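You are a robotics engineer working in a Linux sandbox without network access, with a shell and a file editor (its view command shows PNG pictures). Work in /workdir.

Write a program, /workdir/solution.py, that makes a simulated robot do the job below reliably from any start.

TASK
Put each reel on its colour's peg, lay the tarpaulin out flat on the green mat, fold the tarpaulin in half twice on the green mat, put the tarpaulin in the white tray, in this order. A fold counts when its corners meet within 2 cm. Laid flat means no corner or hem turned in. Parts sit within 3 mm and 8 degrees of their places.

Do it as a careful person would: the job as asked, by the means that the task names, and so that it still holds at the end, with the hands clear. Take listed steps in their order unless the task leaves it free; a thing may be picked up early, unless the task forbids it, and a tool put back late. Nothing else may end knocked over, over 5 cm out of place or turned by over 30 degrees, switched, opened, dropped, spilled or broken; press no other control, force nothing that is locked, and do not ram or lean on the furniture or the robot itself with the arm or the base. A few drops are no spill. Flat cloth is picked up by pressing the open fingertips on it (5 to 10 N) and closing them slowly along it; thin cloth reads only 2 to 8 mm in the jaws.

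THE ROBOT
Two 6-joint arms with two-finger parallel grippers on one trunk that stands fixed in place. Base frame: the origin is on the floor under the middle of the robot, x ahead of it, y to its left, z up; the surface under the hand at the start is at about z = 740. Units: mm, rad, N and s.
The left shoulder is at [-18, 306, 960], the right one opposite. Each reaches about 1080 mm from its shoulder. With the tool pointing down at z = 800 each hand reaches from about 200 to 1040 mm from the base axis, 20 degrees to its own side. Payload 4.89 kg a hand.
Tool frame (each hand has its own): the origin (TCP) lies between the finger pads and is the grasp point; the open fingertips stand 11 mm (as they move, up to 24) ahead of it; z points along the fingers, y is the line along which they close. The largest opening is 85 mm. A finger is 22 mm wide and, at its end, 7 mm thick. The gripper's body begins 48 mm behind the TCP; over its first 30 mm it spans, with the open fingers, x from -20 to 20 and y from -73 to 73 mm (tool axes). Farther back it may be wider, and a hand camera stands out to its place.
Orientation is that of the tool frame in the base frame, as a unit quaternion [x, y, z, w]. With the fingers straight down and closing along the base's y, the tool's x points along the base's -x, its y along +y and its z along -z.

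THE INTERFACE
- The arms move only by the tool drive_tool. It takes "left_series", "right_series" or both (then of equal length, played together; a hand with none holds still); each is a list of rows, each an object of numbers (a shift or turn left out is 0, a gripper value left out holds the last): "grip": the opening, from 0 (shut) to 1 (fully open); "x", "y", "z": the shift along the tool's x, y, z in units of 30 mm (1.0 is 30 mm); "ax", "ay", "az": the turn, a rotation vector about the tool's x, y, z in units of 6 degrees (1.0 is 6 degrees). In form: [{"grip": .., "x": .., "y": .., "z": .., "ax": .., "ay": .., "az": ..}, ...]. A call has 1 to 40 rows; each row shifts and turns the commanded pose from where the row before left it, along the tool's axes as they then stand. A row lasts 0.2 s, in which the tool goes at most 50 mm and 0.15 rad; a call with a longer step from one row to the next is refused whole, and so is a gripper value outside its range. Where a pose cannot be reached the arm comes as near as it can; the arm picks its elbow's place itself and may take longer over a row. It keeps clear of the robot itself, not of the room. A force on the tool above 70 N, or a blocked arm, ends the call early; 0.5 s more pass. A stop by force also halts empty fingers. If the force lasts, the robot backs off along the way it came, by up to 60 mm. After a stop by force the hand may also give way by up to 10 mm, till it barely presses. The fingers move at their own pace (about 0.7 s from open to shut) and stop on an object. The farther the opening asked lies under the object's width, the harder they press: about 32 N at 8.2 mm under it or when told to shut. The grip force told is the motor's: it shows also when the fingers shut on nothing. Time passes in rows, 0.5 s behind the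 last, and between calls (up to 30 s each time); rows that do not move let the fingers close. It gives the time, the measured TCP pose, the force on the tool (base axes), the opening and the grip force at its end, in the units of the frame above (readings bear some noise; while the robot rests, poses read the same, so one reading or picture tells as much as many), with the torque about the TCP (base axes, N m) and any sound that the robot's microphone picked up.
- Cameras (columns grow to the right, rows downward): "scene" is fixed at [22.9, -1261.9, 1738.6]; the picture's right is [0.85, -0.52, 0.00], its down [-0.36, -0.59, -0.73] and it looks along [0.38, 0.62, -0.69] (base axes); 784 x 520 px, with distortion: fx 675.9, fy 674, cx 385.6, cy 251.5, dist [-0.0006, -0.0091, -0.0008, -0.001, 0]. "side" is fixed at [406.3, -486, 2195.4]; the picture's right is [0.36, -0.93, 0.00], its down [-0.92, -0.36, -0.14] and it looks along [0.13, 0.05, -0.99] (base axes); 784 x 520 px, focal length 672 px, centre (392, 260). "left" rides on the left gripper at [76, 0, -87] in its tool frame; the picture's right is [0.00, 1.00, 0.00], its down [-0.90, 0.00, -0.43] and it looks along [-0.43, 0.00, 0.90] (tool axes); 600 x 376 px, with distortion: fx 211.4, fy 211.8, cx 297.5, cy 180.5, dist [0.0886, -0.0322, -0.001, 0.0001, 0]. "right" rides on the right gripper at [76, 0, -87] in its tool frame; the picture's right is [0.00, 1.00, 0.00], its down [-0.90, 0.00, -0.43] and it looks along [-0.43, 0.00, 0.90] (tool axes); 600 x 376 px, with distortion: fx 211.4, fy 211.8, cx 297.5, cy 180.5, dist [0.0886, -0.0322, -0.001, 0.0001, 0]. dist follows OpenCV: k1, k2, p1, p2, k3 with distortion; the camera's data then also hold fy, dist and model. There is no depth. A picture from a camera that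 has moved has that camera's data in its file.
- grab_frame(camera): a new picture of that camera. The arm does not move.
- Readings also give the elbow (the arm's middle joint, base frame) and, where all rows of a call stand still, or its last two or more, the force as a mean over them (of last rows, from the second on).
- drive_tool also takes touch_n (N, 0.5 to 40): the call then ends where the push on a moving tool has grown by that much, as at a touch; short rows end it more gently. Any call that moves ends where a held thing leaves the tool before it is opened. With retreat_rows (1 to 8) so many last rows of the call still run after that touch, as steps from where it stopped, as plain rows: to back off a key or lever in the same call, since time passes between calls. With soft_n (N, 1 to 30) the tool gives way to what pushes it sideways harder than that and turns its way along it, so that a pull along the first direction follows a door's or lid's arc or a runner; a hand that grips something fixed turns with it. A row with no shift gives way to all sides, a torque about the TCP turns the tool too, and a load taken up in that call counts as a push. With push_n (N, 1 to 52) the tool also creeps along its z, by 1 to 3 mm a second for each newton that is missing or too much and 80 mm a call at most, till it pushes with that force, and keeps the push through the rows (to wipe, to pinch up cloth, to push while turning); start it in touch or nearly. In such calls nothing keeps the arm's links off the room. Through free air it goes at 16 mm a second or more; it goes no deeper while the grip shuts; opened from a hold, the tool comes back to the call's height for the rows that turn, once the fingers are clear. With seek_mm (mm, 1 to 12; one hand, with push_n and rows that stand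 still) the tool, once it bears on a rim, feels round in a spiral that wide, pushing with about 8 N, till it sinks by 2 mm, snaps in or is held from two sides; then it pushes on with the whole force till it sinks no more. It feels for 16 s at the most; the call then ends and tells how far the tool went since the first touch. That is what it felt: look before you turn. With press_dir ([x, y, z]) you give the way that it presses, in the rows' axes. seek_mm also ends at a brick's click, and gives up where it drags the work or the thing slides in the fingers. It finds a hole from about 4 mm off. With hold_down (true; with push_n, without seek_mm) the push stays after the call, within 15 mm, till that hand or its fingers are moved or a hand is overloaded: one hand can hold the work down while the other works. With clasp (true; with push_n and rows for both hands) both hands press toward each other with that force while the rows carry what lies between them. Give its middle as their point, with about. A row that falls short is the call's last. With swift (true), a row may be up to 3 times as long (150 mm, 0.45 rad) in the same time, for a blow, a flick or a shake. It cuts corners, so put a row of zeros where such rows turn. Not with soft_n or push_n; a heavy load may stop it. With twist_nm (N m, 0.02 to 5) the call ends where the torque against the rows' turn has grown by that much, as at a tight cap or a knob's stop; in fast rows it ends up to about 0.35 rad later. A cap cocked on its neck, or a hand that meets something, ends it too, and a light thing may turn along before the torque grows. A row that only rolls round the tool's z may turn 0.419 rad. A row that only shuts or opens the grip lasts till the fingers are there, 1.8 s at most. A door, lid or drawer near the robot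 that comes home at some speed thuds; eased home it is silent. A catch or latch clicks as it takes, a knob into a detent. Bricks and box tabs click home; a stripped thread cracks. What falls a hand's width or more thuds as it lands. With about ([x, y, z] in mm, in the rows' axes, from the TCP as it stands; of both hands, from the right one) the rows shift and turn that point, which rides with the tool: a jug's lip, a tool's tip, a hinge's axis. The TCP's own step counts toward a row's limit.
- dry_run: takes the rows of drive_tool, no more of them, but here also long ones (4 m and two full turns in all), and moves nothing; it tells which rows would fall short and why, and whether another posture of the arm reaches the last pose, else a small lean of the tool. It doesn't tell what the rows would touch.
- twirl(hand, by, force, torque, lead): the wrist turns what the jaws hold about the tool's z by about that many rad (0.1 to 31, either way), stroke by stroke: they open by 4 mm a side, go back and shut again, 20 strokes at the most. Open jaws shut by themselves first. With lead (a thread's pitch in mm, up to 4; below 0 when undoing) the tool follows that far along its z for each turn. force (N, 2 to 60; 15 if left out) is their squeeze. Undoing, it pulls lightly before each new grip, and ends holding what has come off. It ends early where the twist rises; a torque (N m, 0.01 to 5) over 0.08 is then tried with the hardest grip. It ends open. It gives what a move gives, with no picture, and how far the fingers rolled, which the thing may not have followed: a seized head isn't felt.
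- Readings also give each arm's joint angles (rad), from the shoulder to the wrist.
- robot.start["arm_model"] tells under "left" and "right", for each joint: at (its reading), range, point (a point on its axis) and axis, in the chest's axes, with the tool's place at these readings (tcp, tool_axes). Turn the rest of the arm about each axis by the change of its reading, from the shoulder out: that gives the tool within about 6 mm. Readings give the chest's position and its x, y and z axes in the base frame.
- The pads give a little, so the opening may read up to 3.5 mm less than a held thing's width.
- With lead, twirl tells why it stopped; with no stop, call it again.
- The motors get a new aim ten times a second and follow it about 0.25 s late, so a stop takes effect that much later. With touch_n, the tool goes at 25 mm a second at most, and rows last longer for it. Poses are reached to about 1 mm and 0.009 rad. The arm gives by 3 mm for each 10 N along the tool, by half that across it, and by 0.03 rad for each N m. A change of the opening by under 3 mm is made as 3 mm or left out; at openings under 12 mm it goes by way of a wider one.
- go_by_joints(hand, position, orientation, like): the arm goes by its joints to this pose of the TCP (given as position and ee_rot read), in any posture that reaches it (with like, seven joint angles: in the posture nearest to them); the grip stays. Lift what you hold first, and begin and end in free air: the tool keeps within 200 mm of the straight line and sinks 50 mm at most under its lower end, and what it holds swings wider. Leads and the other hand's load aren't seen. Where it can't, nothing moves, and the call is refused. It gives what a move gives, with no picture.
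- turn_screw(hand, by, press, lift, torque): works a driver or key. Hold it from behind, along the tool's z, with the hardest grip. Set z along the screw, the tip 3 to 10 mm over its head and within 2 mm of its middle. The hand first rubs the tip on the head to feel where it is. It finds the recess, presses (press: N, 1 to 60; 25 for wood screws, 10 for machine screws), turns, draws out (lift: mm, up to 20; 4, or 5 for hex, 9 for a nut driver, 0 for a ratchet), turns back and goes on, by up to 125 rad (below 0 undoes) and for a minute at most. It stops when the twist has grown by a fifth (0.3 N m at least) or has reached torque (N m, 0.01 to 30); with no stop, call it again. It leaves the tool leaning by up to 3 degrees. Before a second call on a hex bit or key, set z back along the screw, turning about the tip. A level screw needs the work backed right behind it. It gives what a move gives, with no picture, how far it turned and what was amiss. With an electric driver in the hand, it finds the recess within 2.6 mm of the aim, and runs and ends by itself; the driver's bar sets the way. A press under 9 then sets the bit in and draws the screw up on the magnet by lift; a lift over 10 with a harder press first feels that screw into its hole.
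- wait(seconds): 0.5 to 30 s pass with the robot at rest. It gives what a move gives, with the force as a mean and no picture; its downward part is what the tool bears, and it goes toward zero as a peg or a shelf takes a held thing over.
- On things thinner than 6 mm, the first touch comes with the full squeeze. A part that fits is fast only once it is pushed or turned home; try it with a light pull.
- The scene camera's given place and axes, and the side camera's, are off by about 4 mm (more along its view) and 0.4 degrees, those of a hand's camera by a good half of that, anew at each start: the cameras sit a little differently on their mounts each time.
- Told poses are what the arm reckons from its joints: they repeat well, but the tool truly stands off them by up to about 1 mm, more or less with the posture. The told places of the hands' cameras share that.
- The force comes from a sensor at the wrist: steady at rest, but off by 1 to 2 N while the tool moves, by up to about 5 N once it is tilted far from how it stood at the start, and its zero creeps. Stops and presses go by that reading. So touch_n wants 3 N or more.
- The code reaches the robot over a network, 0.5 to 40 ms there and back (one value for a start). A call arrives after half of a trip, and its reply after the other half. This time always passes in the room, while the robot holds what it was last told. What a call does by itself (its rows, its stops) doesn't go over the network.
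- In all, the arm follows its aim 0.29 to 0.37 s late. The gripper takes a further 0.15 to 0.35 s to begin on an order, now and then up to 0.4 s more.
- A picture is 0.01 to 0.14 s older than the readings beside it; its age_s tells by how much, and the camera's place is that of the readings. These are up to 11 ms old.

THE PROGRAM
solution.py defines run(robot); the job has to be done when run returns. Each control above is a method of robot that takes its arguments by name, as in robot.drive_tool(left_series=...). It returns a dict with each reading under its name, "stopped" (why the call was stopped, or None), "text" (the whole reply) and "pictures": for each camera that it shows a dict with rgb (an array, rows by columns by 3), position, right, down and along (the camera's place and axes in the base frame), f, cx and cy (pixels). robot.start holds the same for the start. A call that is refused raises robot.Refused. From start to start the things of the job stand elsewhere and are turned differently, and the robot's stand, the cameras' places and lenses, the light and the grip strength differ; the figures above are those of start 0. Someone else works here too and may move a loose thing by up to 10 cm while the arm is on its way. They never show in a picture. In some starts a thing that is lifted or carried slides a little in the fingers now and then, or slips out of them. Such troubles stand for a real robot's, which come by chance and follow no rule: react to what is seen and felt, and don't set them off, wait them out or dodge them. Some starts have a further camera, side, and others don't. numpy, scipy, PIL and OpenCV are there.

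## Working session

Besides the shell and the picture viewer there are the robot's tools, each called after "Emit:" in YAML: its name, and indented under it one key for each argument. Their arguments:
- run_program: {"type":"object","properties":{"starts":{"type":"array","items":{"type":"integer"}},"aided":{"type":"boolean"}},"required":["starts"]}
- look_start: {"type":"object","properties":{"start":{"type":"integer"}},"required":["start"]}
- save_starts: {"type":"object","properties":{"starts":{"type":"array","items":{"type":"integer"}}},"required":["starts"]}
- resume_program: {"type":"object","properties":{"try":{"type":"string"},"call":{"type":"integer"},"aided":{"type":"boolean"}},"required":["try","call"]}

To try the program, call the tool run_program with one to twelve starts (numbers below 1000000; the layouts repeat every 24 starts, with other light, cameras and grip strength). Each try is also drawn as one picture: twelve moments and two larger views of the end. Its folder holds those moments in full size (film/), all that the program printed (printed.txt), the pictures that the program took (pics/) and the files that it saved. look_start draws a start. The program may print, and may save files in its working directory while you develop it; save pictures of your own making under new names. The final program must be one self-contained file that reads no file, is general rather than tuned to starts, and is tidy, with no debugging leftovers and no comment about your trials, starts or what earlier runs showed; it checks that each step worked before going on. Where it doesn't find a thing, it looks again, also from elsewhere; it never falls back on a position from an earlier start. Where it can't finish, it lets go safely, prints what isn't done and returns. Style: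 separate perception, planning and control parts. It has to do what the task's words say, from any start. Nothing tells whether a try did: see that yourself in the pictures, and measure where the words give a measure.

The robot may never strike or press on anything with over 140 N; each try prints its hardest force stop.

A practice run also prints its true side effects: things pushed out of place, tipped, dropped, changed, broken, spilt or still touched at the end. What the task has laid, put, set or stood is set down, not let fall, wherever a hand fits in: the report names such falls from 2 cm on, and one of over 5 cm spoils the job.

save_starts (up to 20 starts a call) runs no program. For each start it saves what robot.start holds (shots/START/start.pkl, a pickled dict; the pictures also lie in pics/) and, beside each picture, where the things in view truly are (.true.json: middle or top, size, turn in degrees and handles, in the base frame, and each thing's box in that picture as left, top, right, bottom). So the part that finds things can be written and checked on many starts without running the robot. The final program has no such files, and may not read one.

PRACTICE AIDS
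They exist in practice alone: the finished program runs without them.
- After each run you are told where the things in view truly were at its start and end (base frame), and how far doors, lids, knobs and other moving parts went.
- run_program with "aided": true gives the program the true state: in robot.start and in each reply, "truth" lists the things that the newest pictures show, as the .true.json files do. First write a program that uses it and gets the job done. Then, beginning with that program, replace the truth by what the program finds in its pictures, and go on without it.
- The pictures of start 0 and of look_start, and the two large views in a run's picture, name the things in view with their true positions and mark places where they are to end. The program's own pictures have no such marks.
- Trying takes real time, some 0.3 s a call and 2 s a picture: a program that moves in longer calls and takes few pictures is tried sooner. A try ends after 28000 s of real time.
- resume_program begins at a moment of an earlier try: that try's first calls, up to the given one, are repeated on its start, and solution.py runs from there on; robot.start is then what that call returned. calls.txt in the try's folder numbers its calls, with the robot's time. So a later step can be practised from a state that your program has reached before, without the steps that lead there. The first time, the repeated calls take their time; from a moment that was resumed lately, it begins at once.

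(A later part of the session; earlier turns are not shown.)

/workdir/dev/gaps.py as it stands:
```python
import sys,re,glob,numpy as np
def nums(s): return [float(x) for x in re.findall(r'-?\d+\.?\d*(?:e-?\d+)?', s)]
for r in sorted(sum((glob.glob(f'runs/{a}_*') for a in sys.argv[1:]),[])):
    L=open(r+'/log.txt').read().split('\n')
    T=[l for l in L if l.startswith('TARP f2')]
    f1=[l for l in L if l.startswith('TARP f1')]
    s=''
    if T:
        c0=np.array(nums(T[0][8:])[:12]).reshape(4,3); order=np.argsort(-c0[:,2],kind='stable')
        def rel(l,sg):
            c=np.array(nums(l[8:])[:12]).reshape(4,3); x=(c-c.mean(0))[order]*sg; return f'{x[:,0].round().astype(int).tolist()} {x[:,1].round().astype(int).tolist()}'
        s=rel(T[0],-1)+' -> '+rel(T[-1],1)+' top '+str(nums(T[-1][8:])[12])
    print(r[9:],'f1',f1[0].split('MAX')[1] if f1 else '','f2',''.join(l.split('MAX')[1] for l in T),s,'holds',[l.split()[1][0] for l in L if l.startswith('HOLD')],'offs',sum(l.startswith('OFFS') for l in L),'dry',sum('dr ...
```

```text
truly, parts that move: spares box left front ear turns from 90 (shut) to 0 (open) degrees: -0 at the start, -0 to -0 on the way, -0 at the end; spares box left side turns from 90 (shut) to 0 (open) degrees: -0 at the start, -0 to -0 on the way, -0 at the end; spares box inner wall turns from 90 (shut) to 0 (open) degrees: -0 at the start, -0 to -0 on the way, -0 at the end; spares box wall top turns from 90 (shut) to 0 (open) degrees: -0 at the start, -0 to -0 on the way, -0 at the end; spares box front wall turns from 90 (shut) to 0 (open) degrees: -0 at the start, -0 to -0 on the way, -0 at the end; spares box left back ear turns from 90 (shut) to 0 (open) degrees: 0 at the start, 0 to 0 on the way, 0 at the end; spares box left lid wing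 turns from 90 (shut) to 0 (open) degrees: 0 at the start, 0 to 0 on the way, 0 at the end; spares box right front ear turns from 90 (shut) to 0 (open) degrees: -0 at the start, -0 to -0 on the way, -0 at the end
Done.

start 977: the program ran to its end; ended at 314 s after 165 calls; force stops 0; side effects: none; picture: runs/054_start977/film.png
truly, at the start (base frame, mm): red strap reel middle [600.0, 162.0, 755.0], turned 170.0 degrees; yellow strap reel middle [698.0, 241.0, 755.0], turned 16.0 degrees; green strap reel middle [717.0, 327.0, 755.0], turned 137.0 degrees; black strap reel middle [621.0, 108.0, 755.0], turned 75.0 degrees; tarpaulin middle [681.0, 608.0, 741.0], its own corners [[861.0, 749.0, 755.0], [505.0, 743.0, 737.0], [503.0, 473.0, 744.0], [863.0, 484.0, 741.0]], 100% lying open; green mat top [660.0, 290.0, 742.0], turned -90.0 degrees; white tray top [703.0, -45.0, 745.0], turned -90.0 degrees; white tray middle [665.0, -45.0, 758.0], turned -90.0 degrees; spare servo middle [582.0, -205.0, 750.0], turned -82.0 degrees; bearing packet middle [690.0, -205.0, 749.0], turned -96.0 degrees; spares box left front ear middle [575.0, -287.0, 741.0], turned to -0.0 degrees (shut 90.0, open 0.0); spares box left side middle [664.0, -287.0, 741.0], turned to -0.0 degrees (shut 90.0, open 0.0)
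truly, at the end (base frame, mm): red strap reel middle [539.0, 29.0, 758.0], turned 169.0 degrees; yellow strap reel middle [539.0, -20.0, 758.0], turned 15.0 degrees; green strap reel middle [539.0, -69.0, 758.0], turned 137.0 degrees; black strap reel middle [540.0, -119.0, 758.0], turned 75.0 degrees; tarpaulin middle [701.0, -40.0, 753.0], its own corners [[649.0, 49.0, 748.0], [647.0, 41.0, 748.0], [647.0, 47.0, 746.0], [652.0, 42.0, 746.0]], 25% lying open; green mat top [660.0, 290.0, 742.0], turned -90.0 degrees; white tray top [703.0, -45.0, 745.0], turned -90.0 degrees; spares box left front ear middle [575.0, -287.0, 741.0], turned to -0.0 degrees (shut 90.0, open 0.0); spare servo middle [582.0, -205.0, 750.0], turned -82.0 degrees; spares box inner wall middle [516.0, -400.0, 741.0], turned to -0.0 degrees (shut 90.0, open 0.0); spares box wall top middle [545.0, -400.0, 741.0], turned to -0.0 degrees (shut 90.0, open 0.0); spares box front wall middle [575.0, -400.0, 741.0], turned to -0.0 degrees (shut 90.0, open 0.0); spares box left side middle [664.0, -287.0, 741.0], turned to -0.0 degrees (shut 90.0, open 0.0); bearing packet middle [690.0, -205.0, 749.0], turned -96.0 degrees; spares box middle [664.0, -400.0, 741.0], turned -90.0 degrees; spares box right front ear middle [575.0, -513.0, 741.0], turned to -0.0 degrees (shut 90.0, open 0.0)
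truly, parts that move: spares box left front ear turns from 90 (shut) to 0 (open) degrees: -0 at the start, -0 to -0 on the way, -0 at the end; spares box left side turns from 90 (shut) to 0 (open) degrees: -0 at the start, -0 to -0 on the way, -0 at the end; spares box inner wall turns from 90 (shut) to 0 (open) degrees: -0 at the start, -0 to -0 on the way, -0 at the end; spares box wall top turns from 90 (shut) to 0 (open) degrees: -0 at the start, -0 to -0 on the way, -0 at the end; spares box front wall turns from 90 (shut) to 0 (open) degrees: -0 at the start, -0 to -0 on the way, -0 at the end; spares box left back ear turns from 90 (shut) to 0 (open) degrees: 0 at the start, 0 to 0 on the way, 0 at the end; spares box left lid wing turns from 90 (shut) to 0 (open) degrees: 0 at the start, 0 to 0 on the way, 0 at the end; spares box right side turns from 90 (shut) to 0 (open) degrees: -0 at the start, -0 to -0 on the way, -0 at the end
Done.

start 984: the program ran to its end; ended at 327 s after 180 calls; force stops 0; side effects: none; picture: runs/054_start984/film.png
truly, at the start (base frame, mm): red strap reel middle [610.0, -623.0, 755.0], turned -151.0 degrees; yellow strap reel middle [541.0, -532.0, 755.0], turned -167.0 degrees; green strap reel middle [606.0, -323.0, 755.0], turned -153.0 degrees; black strap reel middle [485.0, -445.0, 755.0], turned 73.0 degrees; tarpaulin middle [882.0, -227.0, 741.0], its own corners [[1109.0, -261.0, 745.0], [856.0, -9.0, 743.0], [664.0, -189.0, 745.0], [917.0, -445.0, 741.0]], 100% lying open; green mat top [636.0, -438.0, 742.0], turned -135.0 degrees; white tray top [430.0, -706.0, 745.0], turned -135.0 degrees; white tray middle [403.0, -679.0, 758.0], turned -135.0 degrees; bearing packet middle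 [308.0, -810.0, 749.0], turned -141.0 degrees; spare servo middle [232.0, -733.0, 750.0], turned -127.0 degrees; spares box left side middle [231.0, -849.0, 741.0], turned to -0.0 degrees (shut 90.0, open 0.0); spares box left back ear middle [293.0, -912.0, 741.0], turned to 0.0 degrees (shut 90.0, open 0.0); spares box left front ear middle [168.0, -786.0, 741.0], turned to -0.0 degrees (shut 90.0, open 0.0)
truly, at the end (base frame, mm): red strap reel middle [367.0, -538.0, 758.0], turned -152.0 degrees; yellow strap reel middle [332.0, -574.0, 758.0], turned -168.0 degrees; green strap reel middle [297.0, -608.0, 758.0], turned -153.0 degrees; black strap reel middle [263.0, -643.0, 758.0], turned 73.0 degrees; tarpaulin middle [433.0, -711.0, 751.0], its own corners [[538.0, -770.0, 746.0], [529.0, -760.0, 748.0], [352.0, -725.0, 746.0], [528.0, -755.0, 760.0]], 28% lying open; green mat top [636.0, -438.0, 742.0], turned -135.0 degrees; white tray top [430.0, -706.0, 745.0], turned -135.0 degrees; white tray middle [403.0, -679.0, 758.0], turned -135.0 degrees; bearing packet middle [308.0, -810.0, 749.0], turned -141.0 degrees; spare servo middle [232.0, -733.0, 750.0], turned -127.0 degrees; spares box left side middle [231.0, -849.0, 741.0], turned to -0.0 degrees (shut 90.0, open 0.0); spares box left front ear middle [168.0, -786.0, 741.0], turned to -0.0 degrees (shut 90.0, open 0.0); spares box left back ear middle [293.0, -912.0, 741.0], turned to 0.0 degrees (shut 90.0, open 0.0); spares box left lid wing middle [350.0, -982.0, 741.0], turned to 0.0 degrees (shut 90.0, open 0.0)
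truly, parts that move: spares box left side turns from 90 (shut) to 0 (open) degrees: -0 at the start, -0 to -0 on the way, -0 at the end; spares box left back ear turns from 90 (shut) to 0 (open) degrees: 0 at the start, 0 to 0 on the way, 0 at the end; spares box left front ear turns from 90 (shut) to 0 (open) degrees: -0 at the start, -0 to -0 on the way, -0 at the end; spares box inner wall turns from 90 (shut) to 0 (open) degrees: -0 at the start, -0 to -0 on the way, -0 at the end; spares box wall top turns from 90 (shut) to 0 (open) degrees: -0 at the start, -0 to -0 on the way, -0 at the end; spares box front wall turns from 90 (shut) to 0 (open) degrees: -0 at the start, -0 to -0 on the way, -0 at the end; spares box left lid wing turns from 90 (shut) to 0 (open) degrees: 0 at the start, 0 to 0 on the way, 0 at the end; spares box back wall turns from 90 (shut) to 0 (open) degrees: -0 at the start, -0 to -0 on the way, -0 at the end
Done.
```

```bash
cd /workdir; python3 dev/gaps.py 054
```

```text
start254 f1  9.6 f2  10.0 9.2 10.4 15.1 [-1, 1, -4, 5] [0, -2, 2, -2] -> [-3, -3, -5, 10] [1, -2, 1, -1] top 766.0 holds ['T', 'T'] offs 3 dry 4 ['Done.']
start960 f1  15.0 f2  22.2 21.7 19.3 [-9, 7, 9, -6] [2, 3, -10, 5] -> [4, 4, -12, 6] [5, -6, -3, 4] top 765.0 holds ['T', 'T'] offs 2 dry 4 ['Done.']
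start961 f1  8.8 f2  7.9 7.9 9.0 12.0 [0, 0, -4, 4] [3, -3, 2, -1] -> [0, -2, -5, 7] [4, -4, 0, 0] top 766.0 holds ['T', 'T'] offs 2 dry 4 ['Done.']
start964 f1  10.5 f2  10.0 8.8 10.5 13.3 [-1, 1, -4, 5] [3, -4, 2, -2] -> [0, -2, -6, 8] [4, -4, 1, -2] top 769.0 holds ['T', 'T'] offs 2 dry 4 ['Done.']
start970 f1  9.3 f2  9.6 8.8 9.8 9.1 [-2, -1, -3, 5] [2, -4, 4, -1] -> [1, -2, -3, 4] [2, -5, 4, 0] top 776.0 holds ['T', 'T'] offs 1 dry 4 ['Done.']
start972 f1  9.2 f2  8.8 9.5 11.7 22.9 23.2 23.4 22.8 25.8 27.7 26.0 [0, 0, -2, 4] [-3, -2, 4, 0] -> [11, 0, 2, -12] [2, 0, 8, -8] top 765.0 holds ['T', 'T', 'F', 'F'] offs 1 dry 6 ['The fingers did not hold the whole hem.', 'The fingers did not hold the whole hem.', 'The fingers did not hold the whole hem.', 'Stopped: the fingers got no hold of its hem.', 'Not done: the tarpaulin in the tray.']
start975 f1  9.9 f2  8.7 8.8 8.5 8.3 [2, 2, -4, 2] [2, -4, 2, -1] -> [0, 0, -4, 4] [3, -4, 2, 0] top 768.0 holds ['T', 'T'] offs 2 dry 4 ['Done.']
start976 f1  9.2 f2  10.4 9.7 9.5 13.2 [0, 0, -3, 3] [4, -2, 2, -4] -> [0, -3, -4, 8] [6, -3, 1, -4] top 769.0 holds ['T', 'T'] offs 2 dry 4 ['Done.']
start977 f1  9.9 f2  10.7 10.7 10.5 8.2 [-3, -1, -3, 6] [2, -4, 2, 0] -> [0, -2, -2, 3] [4, -4, 2, -3] top 769.0 holds ['T', 'T'] offs 1 dry 4 ['Done.']
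start978 f1  f2   holds [] offs 0 dry 0 []
start979 f1  10.8 f2  9.8 9.8 11.1 10.5 [-1, 0, -3, 5] [4, -4, 3, -2] -> [0, 0, -2, 2] [5, -4, 2, -4] top 769.0 holds ['T', 'T'] offs 2 dry 4 ['Done.']
start984 f1  13.1 f2  25.4 25.7 25.7 22.8 [-14, 2, -6, 18] [38, 56, 40, -135] -> [41, 51, 42, -135] [-2, -18, -8, 28] top 776.0 holds ['T', 'T'] offs 3 dry 4 ['Done.']
```

```bash
cd /workdir; wc -l dev/src/*; cat dev/src/a_head.py; cat dev/src/e_job.py
```

```text
  161 dev/src/a_head.py
  367 dev/src/b_perception.py
  595 dev/src/c_planning.py
  316 dev/src/d_control.py
  435 dev/src/e_job.py
   93 dev/src/z_harness.py
 1967 total
"""Put the reels on their pegs, then lay out, fold and stow the tarpaulin.

Lengths are in mm, angles in rad, and places in the robot's base frame.
"""
import copy
import itertools
import math
import re
from collections import namedtuple

import cv2
import numpy as np
from scipy.ndimage import gaussian_filter1d
from scipy.optimize import least_squares
from scipy.spatial.transform import Rotation

# The things of the job.
TABLE_Z = 740.0
MAT_Z = TABLE_Z + 2
MAT_SIZE = (330.0, 410.0)
TRAY_FLOOR_Z = TABLE_Z + 5
TRAY_RIM_Z = TABLE_Z + 36
TRAY_SIZE = (330.0, 210.0)
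BAY_SIZE = (240.0, 198.0)
PEG_TOP_Z = TABLE_Z + 39
PEGS_TO_TRAY = 125.0
PEGS_TO_BAY = 163.0
PEGS_TO_DIVIDER = 39.0
WALL = 4.0
PEG_RADIUS = 5.0
DISC_RADIUS = 17.9
REEL_RADIUS = 14.5
REEL_HEIGHT = 26.0
TARP_SIZE = (270.0, 360.0)
COLOURS = ('black', 'green', 'yellow', 'red')

# The robot.
HANDS = ('left', 'right')
FULL_OPENING = 85.0
CAMERA_IN_TOOL = np.array([76.0, 0.0, -87.0])


class Failed(Exception):
    """A step did not work."""


# ======================================================================
# Geometry
# ======================================================================

UP = np.array([0.0, 0.0, 1.0])
Pose = namedtuple('Pose', 'p R')


def length(vector):
    return math.sqrt(vector @ vector)


def unit(vector):
    return vector / length(vector)


def heading(angle):
    return np.array([math.cos(angle), math.sin(angle), 0.0])


def bearing(vector):
    return math.atan2(vector[1], vector[0])


def left_of(vector):
    return np.array([-vector[1], vector[0], 0.0])


def wrap(angle):
    return (angle + math.pi) % (2 * math.pi) - math.pi


def at_height(point, z):
    return np.array([point[0], point[1], z])


def apart(first, second):
    """Distance between two points, seen from above."""
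    return math.hypot(first[0] - second[0], first[1] - second[1])


def turn(rotation_vector):
    return cv2.Rodrigues(np.asarray(rotation_vector, float))[0]


def tilt(lean):
    """The rotation that tips downward fingers toward the level vector lean, by its length."""
    return turn(-left_of(lean))


def pointing(yaw, lean=(0.0, 0.0)):
    """Tool axes with the fingers down and the camera behind them, seen along yaw."""
    ahead = heading(yaw)
    return tilt(lean) @ np.column_stack([-ahead, left_of(ahead), -UP])


def yaw_and_lean(axes):
    """The inverse of pointing()."""
    lean = heading(bearing(axes[:, 2])) * math.acos(min(1.0, -axes[2, 2]))
    return bearing(-tilt(-lean) @ axes[:, 0]), lean


def finger_length(opening):
    """How far the fingertips stand ahead of the TCP at this opening."""
    return math.sqrt(57.5 ** 2 - (opening / 2 - 5.6) ** 2) - 33


def tips_at(point, axes, opening=0.0):
    """The pose that has the middle between the fingertips at point."""
    return Pose(point - axes[:, 2] * finger_length(opening), axes)


def raised(pose, height):
    return Pose(pose.p + height * UP, pose.R)


class Rect:
    """A level rectangle with axes u and v; v points to the left of u."""

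    def __init__(self, centre, angle, size):
        self.centre = at_height(centre, 0.0)
        self.angle = angle
        self.size = np.array(size, float)
        self.u = heading(angle)
        self.v = left_of(self.u)

    @classmethod
    def around(cls, points):
        centre, size, degrees = cv2.minAreaRect(np.float32(points[:, :2]))
        return cls(centre, math.radians(degrees), size)

    def at(self, a, b, z=0.0):
        return self.centre + a * self.u + b * self.v + z * UP

    def local(self, points):
        return (points - self.centre) @ np.column_stack([self.u, self.v])

    def corners(self):
        return np.array([self.at(*(self.size / 2 * signs))
                         for signs in ((-1, -1), (1, -1), (1, 1), (-1, 1))])

    def margin(self, points):
        """How far inside the rectangle the outermost of the points lies."""
        return float(np.min(self.size / 2 - np.abs(self.local(points))))

    def grown(self, margin):
        return Rect(self.centre, self.angle, self.size + 2 * margin)

    def facing(self, direction):
        """The same rectangle, with u along the side that is nearest to direction."""
        quarters = round(wrap(bearing(direction) - self.angle) / (math.pi / 2))
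        size = self.size[::-1] if quarters % 2 else self.size
        return Rect(self.centre, self.angle + quarters * math.pi / 2, size)


# ======================================================================
# The job
# ======================================================================

FLAT = 10.0
EVEN = 18.0
MET = 4.5
SIZE_TOLERANCE = 25.0


class Job:
    """The steps of the job, each checked before the next begins."""

    def __init__(self, robot):
        self.rig = Rig(robot)
        self.space = self.hands = self.tray = self.pegs = self.tarp = self.sheet = self.edge = None
        self.open_side = self.lower_shift = None
        self.reels = {}
        self.vain_places = {colour: [] for colour in COLOURS}
        self.seated = set()
        self.tried = []
        self.folds_done = 0

    def steps(self):
        return ([('finding the mat, the tray and the reels', self.survey)]
                + [(f'the {colour} reel on its peg', lambda colour=colour: self.put_on_peg(colour))
                   for colour in COLOURS]
                + [('laying the tarpaulin out', self.lay_out), ('the first fold', self.fold),
                   ('the second fold', self.fold_again), ('the tarpaulin in the tray', self.stow)])

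    # ---- looking

    def search(self, find, point, height, what, yaw=None):
        """Look down at point, and then from places around it, till find(view) gives something."""
        mat = self.space.mat
        yaw = mat.angle if yaw is None else yaw
        for a, b, rise in ((0, 0, 1.0), (-60, 40, 1.15), (60, -60, 1.15), (0, -140, 1.3), (-120, 0, 1.3)):
            spot = at_height(point + a * mat.u + b * mat.v, MAT_Z)
            view = self.rig.look(self.hands, spot, rise * height, yaw, ahead=0.19 * height)
            found = None if view is None else find(view)
            if found is not None:
                return found
        raise Failed(f'{what} was not found')

    def survey(self):
        start = self.rig.robot.start
        views = [View(camera, picture) for camera, picture in start['pictures'].items()]
        found = find_mat(views) or find_mat(views + [self.rig.view(camera) for camera in start['pictures']])
        if not found:
            raise Failed('the mat was not found')
        self.space = self.rig.space = Workspace(start, *found)
        self.hands = self.space.hands_near(self.space.mat.centre)

        def overview(view):
            found = find_mat([view])
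            pegs = found and find_pegs(view, found[0].grown(330))
            tray = pegs and find_tray(view, pegs)
            return (view, found, pegs, tray) if tray else None

        self.rig.make_room({self.hands[0]: [self.rig.pose(self.hands[0])]}, 400)
        view, found, self.pegs, self.tray = self.search(overview, self.space.mat.centre, 470, 'the tray')
        self.space = self.rig.space = Workspace(start, *found)
        self.tarp = found[1]
        self.note_reels(view, self.space.mat.grown(120))
        for hand in self.hands[::-1]:
            if not self.calibrate(hand):
                self.locate_tray()
                self.calibrate(hand)

    def locate_tray(self):
        near = self.tray.outline.at(-70, 0)

        def tray_and_pegs(view):
            pegs = find_pegs(view, Rect(near, self.space.mat.angle, (600, 500)))
            tray = pegs and find_tray(view, pegs)
            return (tray, pegs) if tray else None

        self.tray, self.pegs = self.search(tray_and_pegs, near, 340, 'the tray')

    def note_reels(self, view, area):
        for colour in set(COLOURS) - self.seated:
            place = find_reel(view, area, colour, self.pegs, self.vain_places[colour])
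            if place is not None:
                self.reels[colour] = place

    def calibrate(self, hand):
        """Learn how the hand's camera sits on its mount, from the pegs' discs seen from four sides."""
        facing = bearing(self.tray.outline.centre - self.space.arms[hand].base)
        sightings = []
        for yaw in facing + np.radians([135, 45, -45, -135]):
            view = self.rig.look([hand], min(self.pegs.values(), key=heading(yaw).dot), 175, yaw)
            for colour in COLOURS if view else ():
                disc = find_round_top(view, at_height(self.pegs[colour], TRAY_FLOOR_Z), colour, DISC_RADIUS, 20)
                if disc:
                    sightings.append((view, colour, *disc))
        fit = fit_mount(sightings)
        if fit:
            self.rig.mounts[hand] = fit[0]
            self.pegs.update(fit[1])
        return bool(fit)

    # ---- the reels

    def put_on_peg(self, colour):
        for _ in range(8):
            try:
                if colour not in self.reels and not self.look_for_reel(colour):
                    if self.sits_on_peg(colour):
                        break
                    self.reels[colour] = self.pegs[colour]
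                square, upright = self.inspect_reel(colour)
                plan = upright and self.reel_plan(colour)
                if plan:
                    self.carry_reel(colour, plan)
                    break
                self.rescue(colour, square, upright)
            except Failed as failure:
                print(f'The {colour} reel: {failure}.')
                self.reels.pop(colour, None)
                for hand in filter(self.rig.holds_reel, HANDS):
                    self.rig.set_down(hand)
                self.rig.rise(HANDS)
        else:
            raise Failed(f'the {colour} reel could not be put on its peg')
        self.seated.add(colour)
        self.reels.pop(colour, None)

    def look_for_reel(self, colour):
        """Search the table from high up; returns whether the reel is seen, which it is not on or against its peg."""
        mat = self.space.mat

        def reel_in(view):
            self.note_reels(view, Rect(mat.at(60, -90), mat.angle, (520, 900)))
            return self.reels.get(colour)

        try:
            self.search(reel_in, mat.at(0, -130), 470, 'it')
        except Failed:
            self.vain_places[colour].clear()
        return colour in self.reels

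    def sits_on_peg(self, colour):
        """Whether the reel is seen on its peg from both ends of the row."""
        peg = at_height(self.pegs[colour], TRAY_FLOOR_Z)
        views = (self.rig.look(self.hands, peg, 175, self.tray.outline.angle + quarter, ahead=100)
                 for quarter in (-math.pi / 2, math.pi / 2))
        return all(view and reel_is_seated(view, peg, colour) for view in views)

    def reel_plan(self, colour):
        """The plan for taking the reel straight to its peg, or None."""
        if self.tray.outline.margin(self.reels[colour]) > 0:
            return None
        others = [place for name, place in self.reels.items() if name != colour]
        return plan_reel(self.space, self.hands, self.reels[colour], self.pegs[colour], others, self.tray)

    def inspect_reel(self, colour):
        """Look at the reel from close by; returns the square that it covers, and whether it stands upright."""
        for _ in range(3):
            guess, plan = at_height(self.reels[colour], MAT_Z + REEL_HEIGHT), self.reel_plan(colour)
            hands, yaw = ([plan.hand], plan.yaw) if plan else (self.hands, self.space.mat.angle)
            view = self.rig.look(hands, guess, 145, yaw)
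            if view is None:
                raise Failed('no hand gets near it')
            del self.reels[colour]
            self.note_reels(view, Rect(guess, 0.0, (280, 280)))
            square, upright = find_near_reel(view, guess, colour, self.pegs, self.seated)
            if square:
                self.reels[colour] = at_height(square.centre, MAT_Z + REEL_HEIGHT / 2)
                if upright or apart(square.centre, guess) < 12:
                    return square, upright
            if colour not in self.reels:
                break
        self.vain_places[colour].append(guess)
        raise Failed('it is no longer where it was seen')

    def rescue(self, colour, square, upright):
        """Bring a reel that is far off, in the tray or on its side to the middle of the mat, and stand it up."""
        rig = self.rig
        columns = [(peg, REEL_RADIUS if name in self.seated else PEG_RADIUS) for name, peg in self.pegs.items()]
        columns += [(place, REEL_RADIUS + 3) for name, place in self.reels.items() if name != colour]
        plan = plan_rescue(self.space, self.hands, square, upright, columns, self.tray, self.tried)
        if plan is None:
            raise Failed('the fingers cannot get round it')
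        hand, pose = plan.hand, rescue_pose(plan.place, plan.yaw, plan.lean)
        self.tried.append(plan.pick)
        rig.take_reel(hand, plan.pick, plan.opening, SHALLOW_GRIP)
        self.tried.clear()
        if not upright and not plan.lean:
            if rig.holds_reel_by_its_ends(hand):
                quarter = math.copysign(math.pi / 2, wrap(self.space.arms[hand].facing(pose) - plan.yaw))
                rig.set_down(hand, rescue_pose(plan.place, plan.yaw + quarter))
                rig.take_reel(hand, pose)
            rig.travel({hand: Pose(at_height(pose.p, rig.pose(hand).p[2]), pose.R)})
            pose = rescue_pose(plan.place, plan.yaw, TIPPING_LEAN)
        rig.set_down(hand, pose)
        self.reels[colour] = plan.place

    def carry_reel(self, colour, plan):
        rig = self.rig
        pick = reel_pose(self.reels[colour], plan.pick_axes)
        rig.take_reel(plan.hand, pick)
        try:
            self.seat(colour, plan)
        except Failed:
            if rig.holds_reel(plan.hand):
                rig.rise([plan.hand])
                rig.set_down(plan.hand, pick)
                self.locate_tray()
            raise

    def seat(self, colour, plan):
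        rig, peg = self.rig, at_height(self.pegs[colour], TRAY_FLOOR_Z)
        rig.travel({plan.hand: camera_over(peg, reel_pose(at_height(peg, REEL_CARRY_Z), plan.place_axes))})
        disc = find_round_top(rig.view(plan.hand), peg, colour, DISC_RADIUS, 20)
        if not disc:
            raise Failed('its peg is not where it was seen')
        self.pegs[colour] = peg = disc[0]
        if not rig.seat_reel(plan.hand, reel_pose(peg + REEL_HEIGHT / 2 * UP, plan.place_axes)):
            raise Failed('it did not go down over the peg')
        rig.grip([plan.hand], REEL_RELEASE)
        rig.rise([plan.hand])
        if not reel_is_seated(rig.view(plan.hand), peg, colour):
            raise Failed('it is not seen on its peg')

    # ---- the tarpaulin

    def measure(self, expected):
        """Look at the tarpaulin as a whole."""
        def whole_sheet(view):
            sheet = find_sheet(view, expected, MAT_Z + 1.5 * 2 ** self.folds_done)
            return sheet if sheet and view.project(sheet.rect.grown(8).corners() + MAT_Z * UP)[1].all() else None

        depth = np.ptp(self.space.mat.local(expected.corners())[:, 0])
        self.sheet = self.search(whole_sheet, expected.centre, 1.15 * depth + 85, 'the tarpaulin')

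    def slide(self, plan):
        if not plan:
            raise Failed('the hands cannot reach the tarpaulin where they would have to')
        self.rig.slide(plan)
        self.measure(plan.result)

    def arrange(self):
        """Smooth and move the sheet till it lies flat on the mat where both hands can fold it; returns that plan."""
        mat = self.space.mat
        for _ in range(12):
            short = slack(self.sheet.corners, TARP_SIZE).max(1)
            on_mat = mat.margin(self.sheet.corners) > 2
            stretch = short.max() > FLAT and plan_stretch(self.space, self.sheet, TARP_SIZE, short.argmax())
            for fold in fold_plans(self.space, self.sheet) if on_mat and short.max() <= FLAT else ():
                if self.rig.reaches(fold.paths):
                    return fold
            place = not stretch and place_for_fold(self.space, self.sheet.rect)
            self.slide(stretch or place and plan_pull(self.space, self.sheet.rect, place))
        raise Failed('it does not lie flat on the mat')

    def lay_out(self):
        mat = self.space.mat
        expected = Rect(self.tarp, mat.angle + math.pi / 2, TARP_SIZE)
        sheet = self.search(lambda view: find_sheet(view, expected, MAT_Z), mat.at(0, MAT_SIZE[1] / 2 - 40), 480,
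                            'the tarpaulin')
        edge = sheet.corners[0] - sheet.corners[3]
        inward = left_of(unit(edge))
        rect = Rect((sheet.corners[0] + sheet.corners[3] + inward * TARP_SIZE[0]) / 2, bearing(inward), TARP_SIZE)
        place = place_for_fold(self.space, rect)
        self.slide(place and plan_pull(self.space, rect, place))
        self.arrange()

    def corner_gaps(self, plan):
        """How far apart the corners would come to lie, judged from the lifted fold; None if they are not seen."""
        rig = self.rig
        tips = {hand: at_height(rig.tips(hand), MAT_Z + 1) for hand in HANDS}
        along = unit(tips['left'] - tips['right'])
        spread = self.sheet.rect.size[1] / 2 - FOLD_OPENING / 2 - 0.8 * plan.track[0][1]
        gaps = []
        for hand, outward in zip(HANDS, (along, -along)):
            view = rig.view(hand)
            corners = [find_corner(view, tips[hand] + 18 * outward + spread * side, unit(outward + side))
                       for side in (plan.direction, -plan.direction)]
            if any(corner is None for corner in corners):
                return None
            gaps.append([(corners[1] - corners[0]) @ along,
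                         np.diff([abs((corner - tips[hand]) @ left_of(along)) for corner in corners])[0]])
        return np.array(gaps)

    def fold(self):
        rig = self.rig
        for _ in range(6):
            plan = self.arrange()
            if rig.pinch(plan):
                paths = rig.tent(plan)
                gaps = self.corner_gaps(plan) if paths else None
                if gaps is not None and np.linalg.norm(gaps, axis=1).max() < EVEN and rig.carry(paths):
                    rig.let_slip(HANDS, RELEASE_OPENING)
                    self.open_side, self.lower_shift = -plan.direction, lower_layer_shift(self.sheet, plan.direction)
                    return self.check_fold(plan.result)
                rig.put_back(plan)
            else:
                rig.unpinch(plan)
            self.measure(self.sheet.rect)
        raise Failed('the hands got no even hold of the tarpaulin')

    def check_fold(self, expected):
        self.folds_done += 1
        self.measure(expected)
        self.check_shape(self.space.mat, 'on the mat')

    def check_shape(self, place, where):
        """The tarpaulin has to have the size that its folds give it, and to lie within place."""
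        size = np.divide(TARP_SIZE, (self.folds_done, 2))
        if np.abs(np.sort(self.sheet.rect.size) - np.sort(size)).max() > SIZE_TOLERANCE:
            raise Failed(f'it does not lie neatly folded {where}')
        if place.margin(self.sheet.corners) < -15:
            raise Failed(f'it does not lie wholly {where}')

    def half_turn(self):
        self.slide(plan_half_turn(self.space, self.sheet.rect))
        self.open_side = -self.open_side

    def loose_side(self):
        """1 if the loose corners lie on the left, seen from the table's edge, and -1 if on the right."""
        return 1 if self.open_side @ self.space.mat.v > 0 else -1

    def jut_out(self, flat, overhangs):
        """Slide the folded sheet, whose shape is that of flat, till its near hem juts out over the table's edge.

        A humped sheet looks shorter than it is, and one that juts out too far slides off the table.
        """
        mat = self.space.mat
        lengths = np.linalg.norm(flat.corners[[0, 3]] - flat.corners[[1, 2]], axis=1)
        lengths = lengths.clip(TARP_SIZE[0] / self.folds_done - 4)
        room = (mat.size[1] - flat.rect.size[1]) / 2 - 18
        side = np.clip((40 - mat.at(-mat.size[0] / 2, 0)[1]) / mat.v[1], -room, room)
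        if self.edge is None:
            self.edge = self.search(lambda view: find_table_edge(view, mat, side), mat.at(-mat.size[0] / 2, side), 300,
                                    "the table's edge")
        for _ in range(5):
            self.sheet = straightened(self.sheet, lengths)
            depths, along = self.edge.local(self.sheet.corners[[0, 3]]).T
            if np.all(abs(depths + overhangs) < 4.5) and abs(along.mean() - side) < 15:
                return Station(self.edge.at(-SCOOP_GAP, along.mean(), TABLE_Z + 5), self.edge.angle, SCOOP_LEAN)
            now = self.sheet.rect
            self.slide(plan_shift(self.space, [now, over_the_edge(self.sheet, self.edge, side, overhangs)],
                                  min(0.0, 70 - now.size[0] / 2)))
        raise Failed("its hem does not come to lie along the table's edge")

    def carry_by_hem(self, overhangs, plans):
        """Take all layers of the near hem at the table's edge, and carry it by the first usable of plans(grasp)."""
        def usable(plan):
            paths = hem_paths(plan.grips, scoop(plan.grasp) + plan.stations)
            rig.make_room(paths)
            return rig.reaches(paths)

        rig = self.rig
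        flat = self.sheet = sheet_facing(self.sheet, self.space.mat.u)
        for more in (0, 2.5, 5):
            grasp = self.jut_out(flat, overhangs + more)
            plan = next(filter(usable, plans(grasp)), None)
            if plan is None:
                raise Failed("the hands cannot reach the hem at the table's edge")
            if rig.take_hem(plan, 2 ** self.folds_done) and rig.carry(hem_paths(plan.grips, plan.stations)):
                return plan
            print('The fingers did not hold the whole hem.')
            rig.leave_hem(plan)
            self.measure(self.sheet.rect)
        raise Failed('the fingers got no hold of its hem')

    def fold_again(self):
        if self.lower_shift @ self.space.mat.u > 2:
            self.half_turn()
        side = self.loose_side()
        plan = self.carry_by_hem(np.full(2, OVERHANG),
                                 lambda grasp: second_fold_plans(self.space, self.sheet, grasp, side))
        for _ in range(3):
            offset = self.corner_offset(plan, side)
            if offset is None or length(offset) < MET:
                break
            plan = corrected(plan, *(0.6 * offset))
            if not self.rig.carry(hem_paths(plan.grips, plan.stations[-2:3:-1] + plan.stations[3:])):
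                break
        self.rig.let_slip(plan.grips, HEM_RELEASE)
        end, size = plan.stations[-1], self.sheet.rect.size / (2, 1)
        middle = end.point + (flap(self.sheet, plan.grasp) - size[0] / 2) * heading(end.angle)
        self.check_fold(Rect(middle, end.angle, size))

    def corner_offset(self, plan, side):
        """How far the held corner at side has to move ahead and to the left, to fall on the one beneath it.

        None where the camera of the hand that holds that corner has no steep view of it.
        """
        hand = 'left' if side > 0 else 'right'
        if plan.grips[hand].slant > 0.46:
            return None
        held = Rect(self.rig.tips(hand), plan.stations[-1].angle, (0, 0))
        landing = held.at(flap(self.sheet, plan.grasp) + FALL_SHORT[0], side * (HEM_INSET + FALL_SHORT[1]), MAT_Z + 2)
        corner = find_corner(self.rig.view(hand), landing, unit(held.u + side * held.v))
        return None if corner is None else held.local(corner) - held.local(landing)

    def stow(self):
        self.locate_tray()
        bay, overhangs = self.tray.bay.facing(self.space.mat.u), np.full(2, OVERHANG)
        if both_reach(self.space, bay):
            self.half_turn()
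            overhangs += np.array([7, 0])[::self.loose_side()]
        plan = self.carry_by_hem(overhangs, lambda grasp: stow_plans(self.space, self.sheet, grasp, bay))
        if len(plan.grips) == 2:
            self.rig.lay_hem(plan)
        else:
            self.rig.let_slip(plan.grips, HEM_RELEASE)
        self.measure(bay.grown(-10))
        self.check_shape(bay, 'in the tray')

    def let_go(self):
        """Set down whatever is held, and take both hands away."""
        if self.space is None:
            return
        for hand in HANDS:
            if 1.2 < self.rig.opening(hand) < REEL_RELEASE - 4:
                self.rig.set_down(hand)
        for hand in HANDS:
            self.rig.park(hand, [self.rig.pose(other_hand(hand))])


def run(robot):
    job = Job(robot)
    steps = job.steps()
    for number, (_, step) in enumerate(steps):
        try:
            step()
        except (Failed, robot.Refused) as failure:
            print(f'Stopped: {failure}.')
            print('Not done: ' + '; '.join(name for name, _ in steps[number:]) + '.')
            break
    else:
        print('Done.')
    job.let_go()
```

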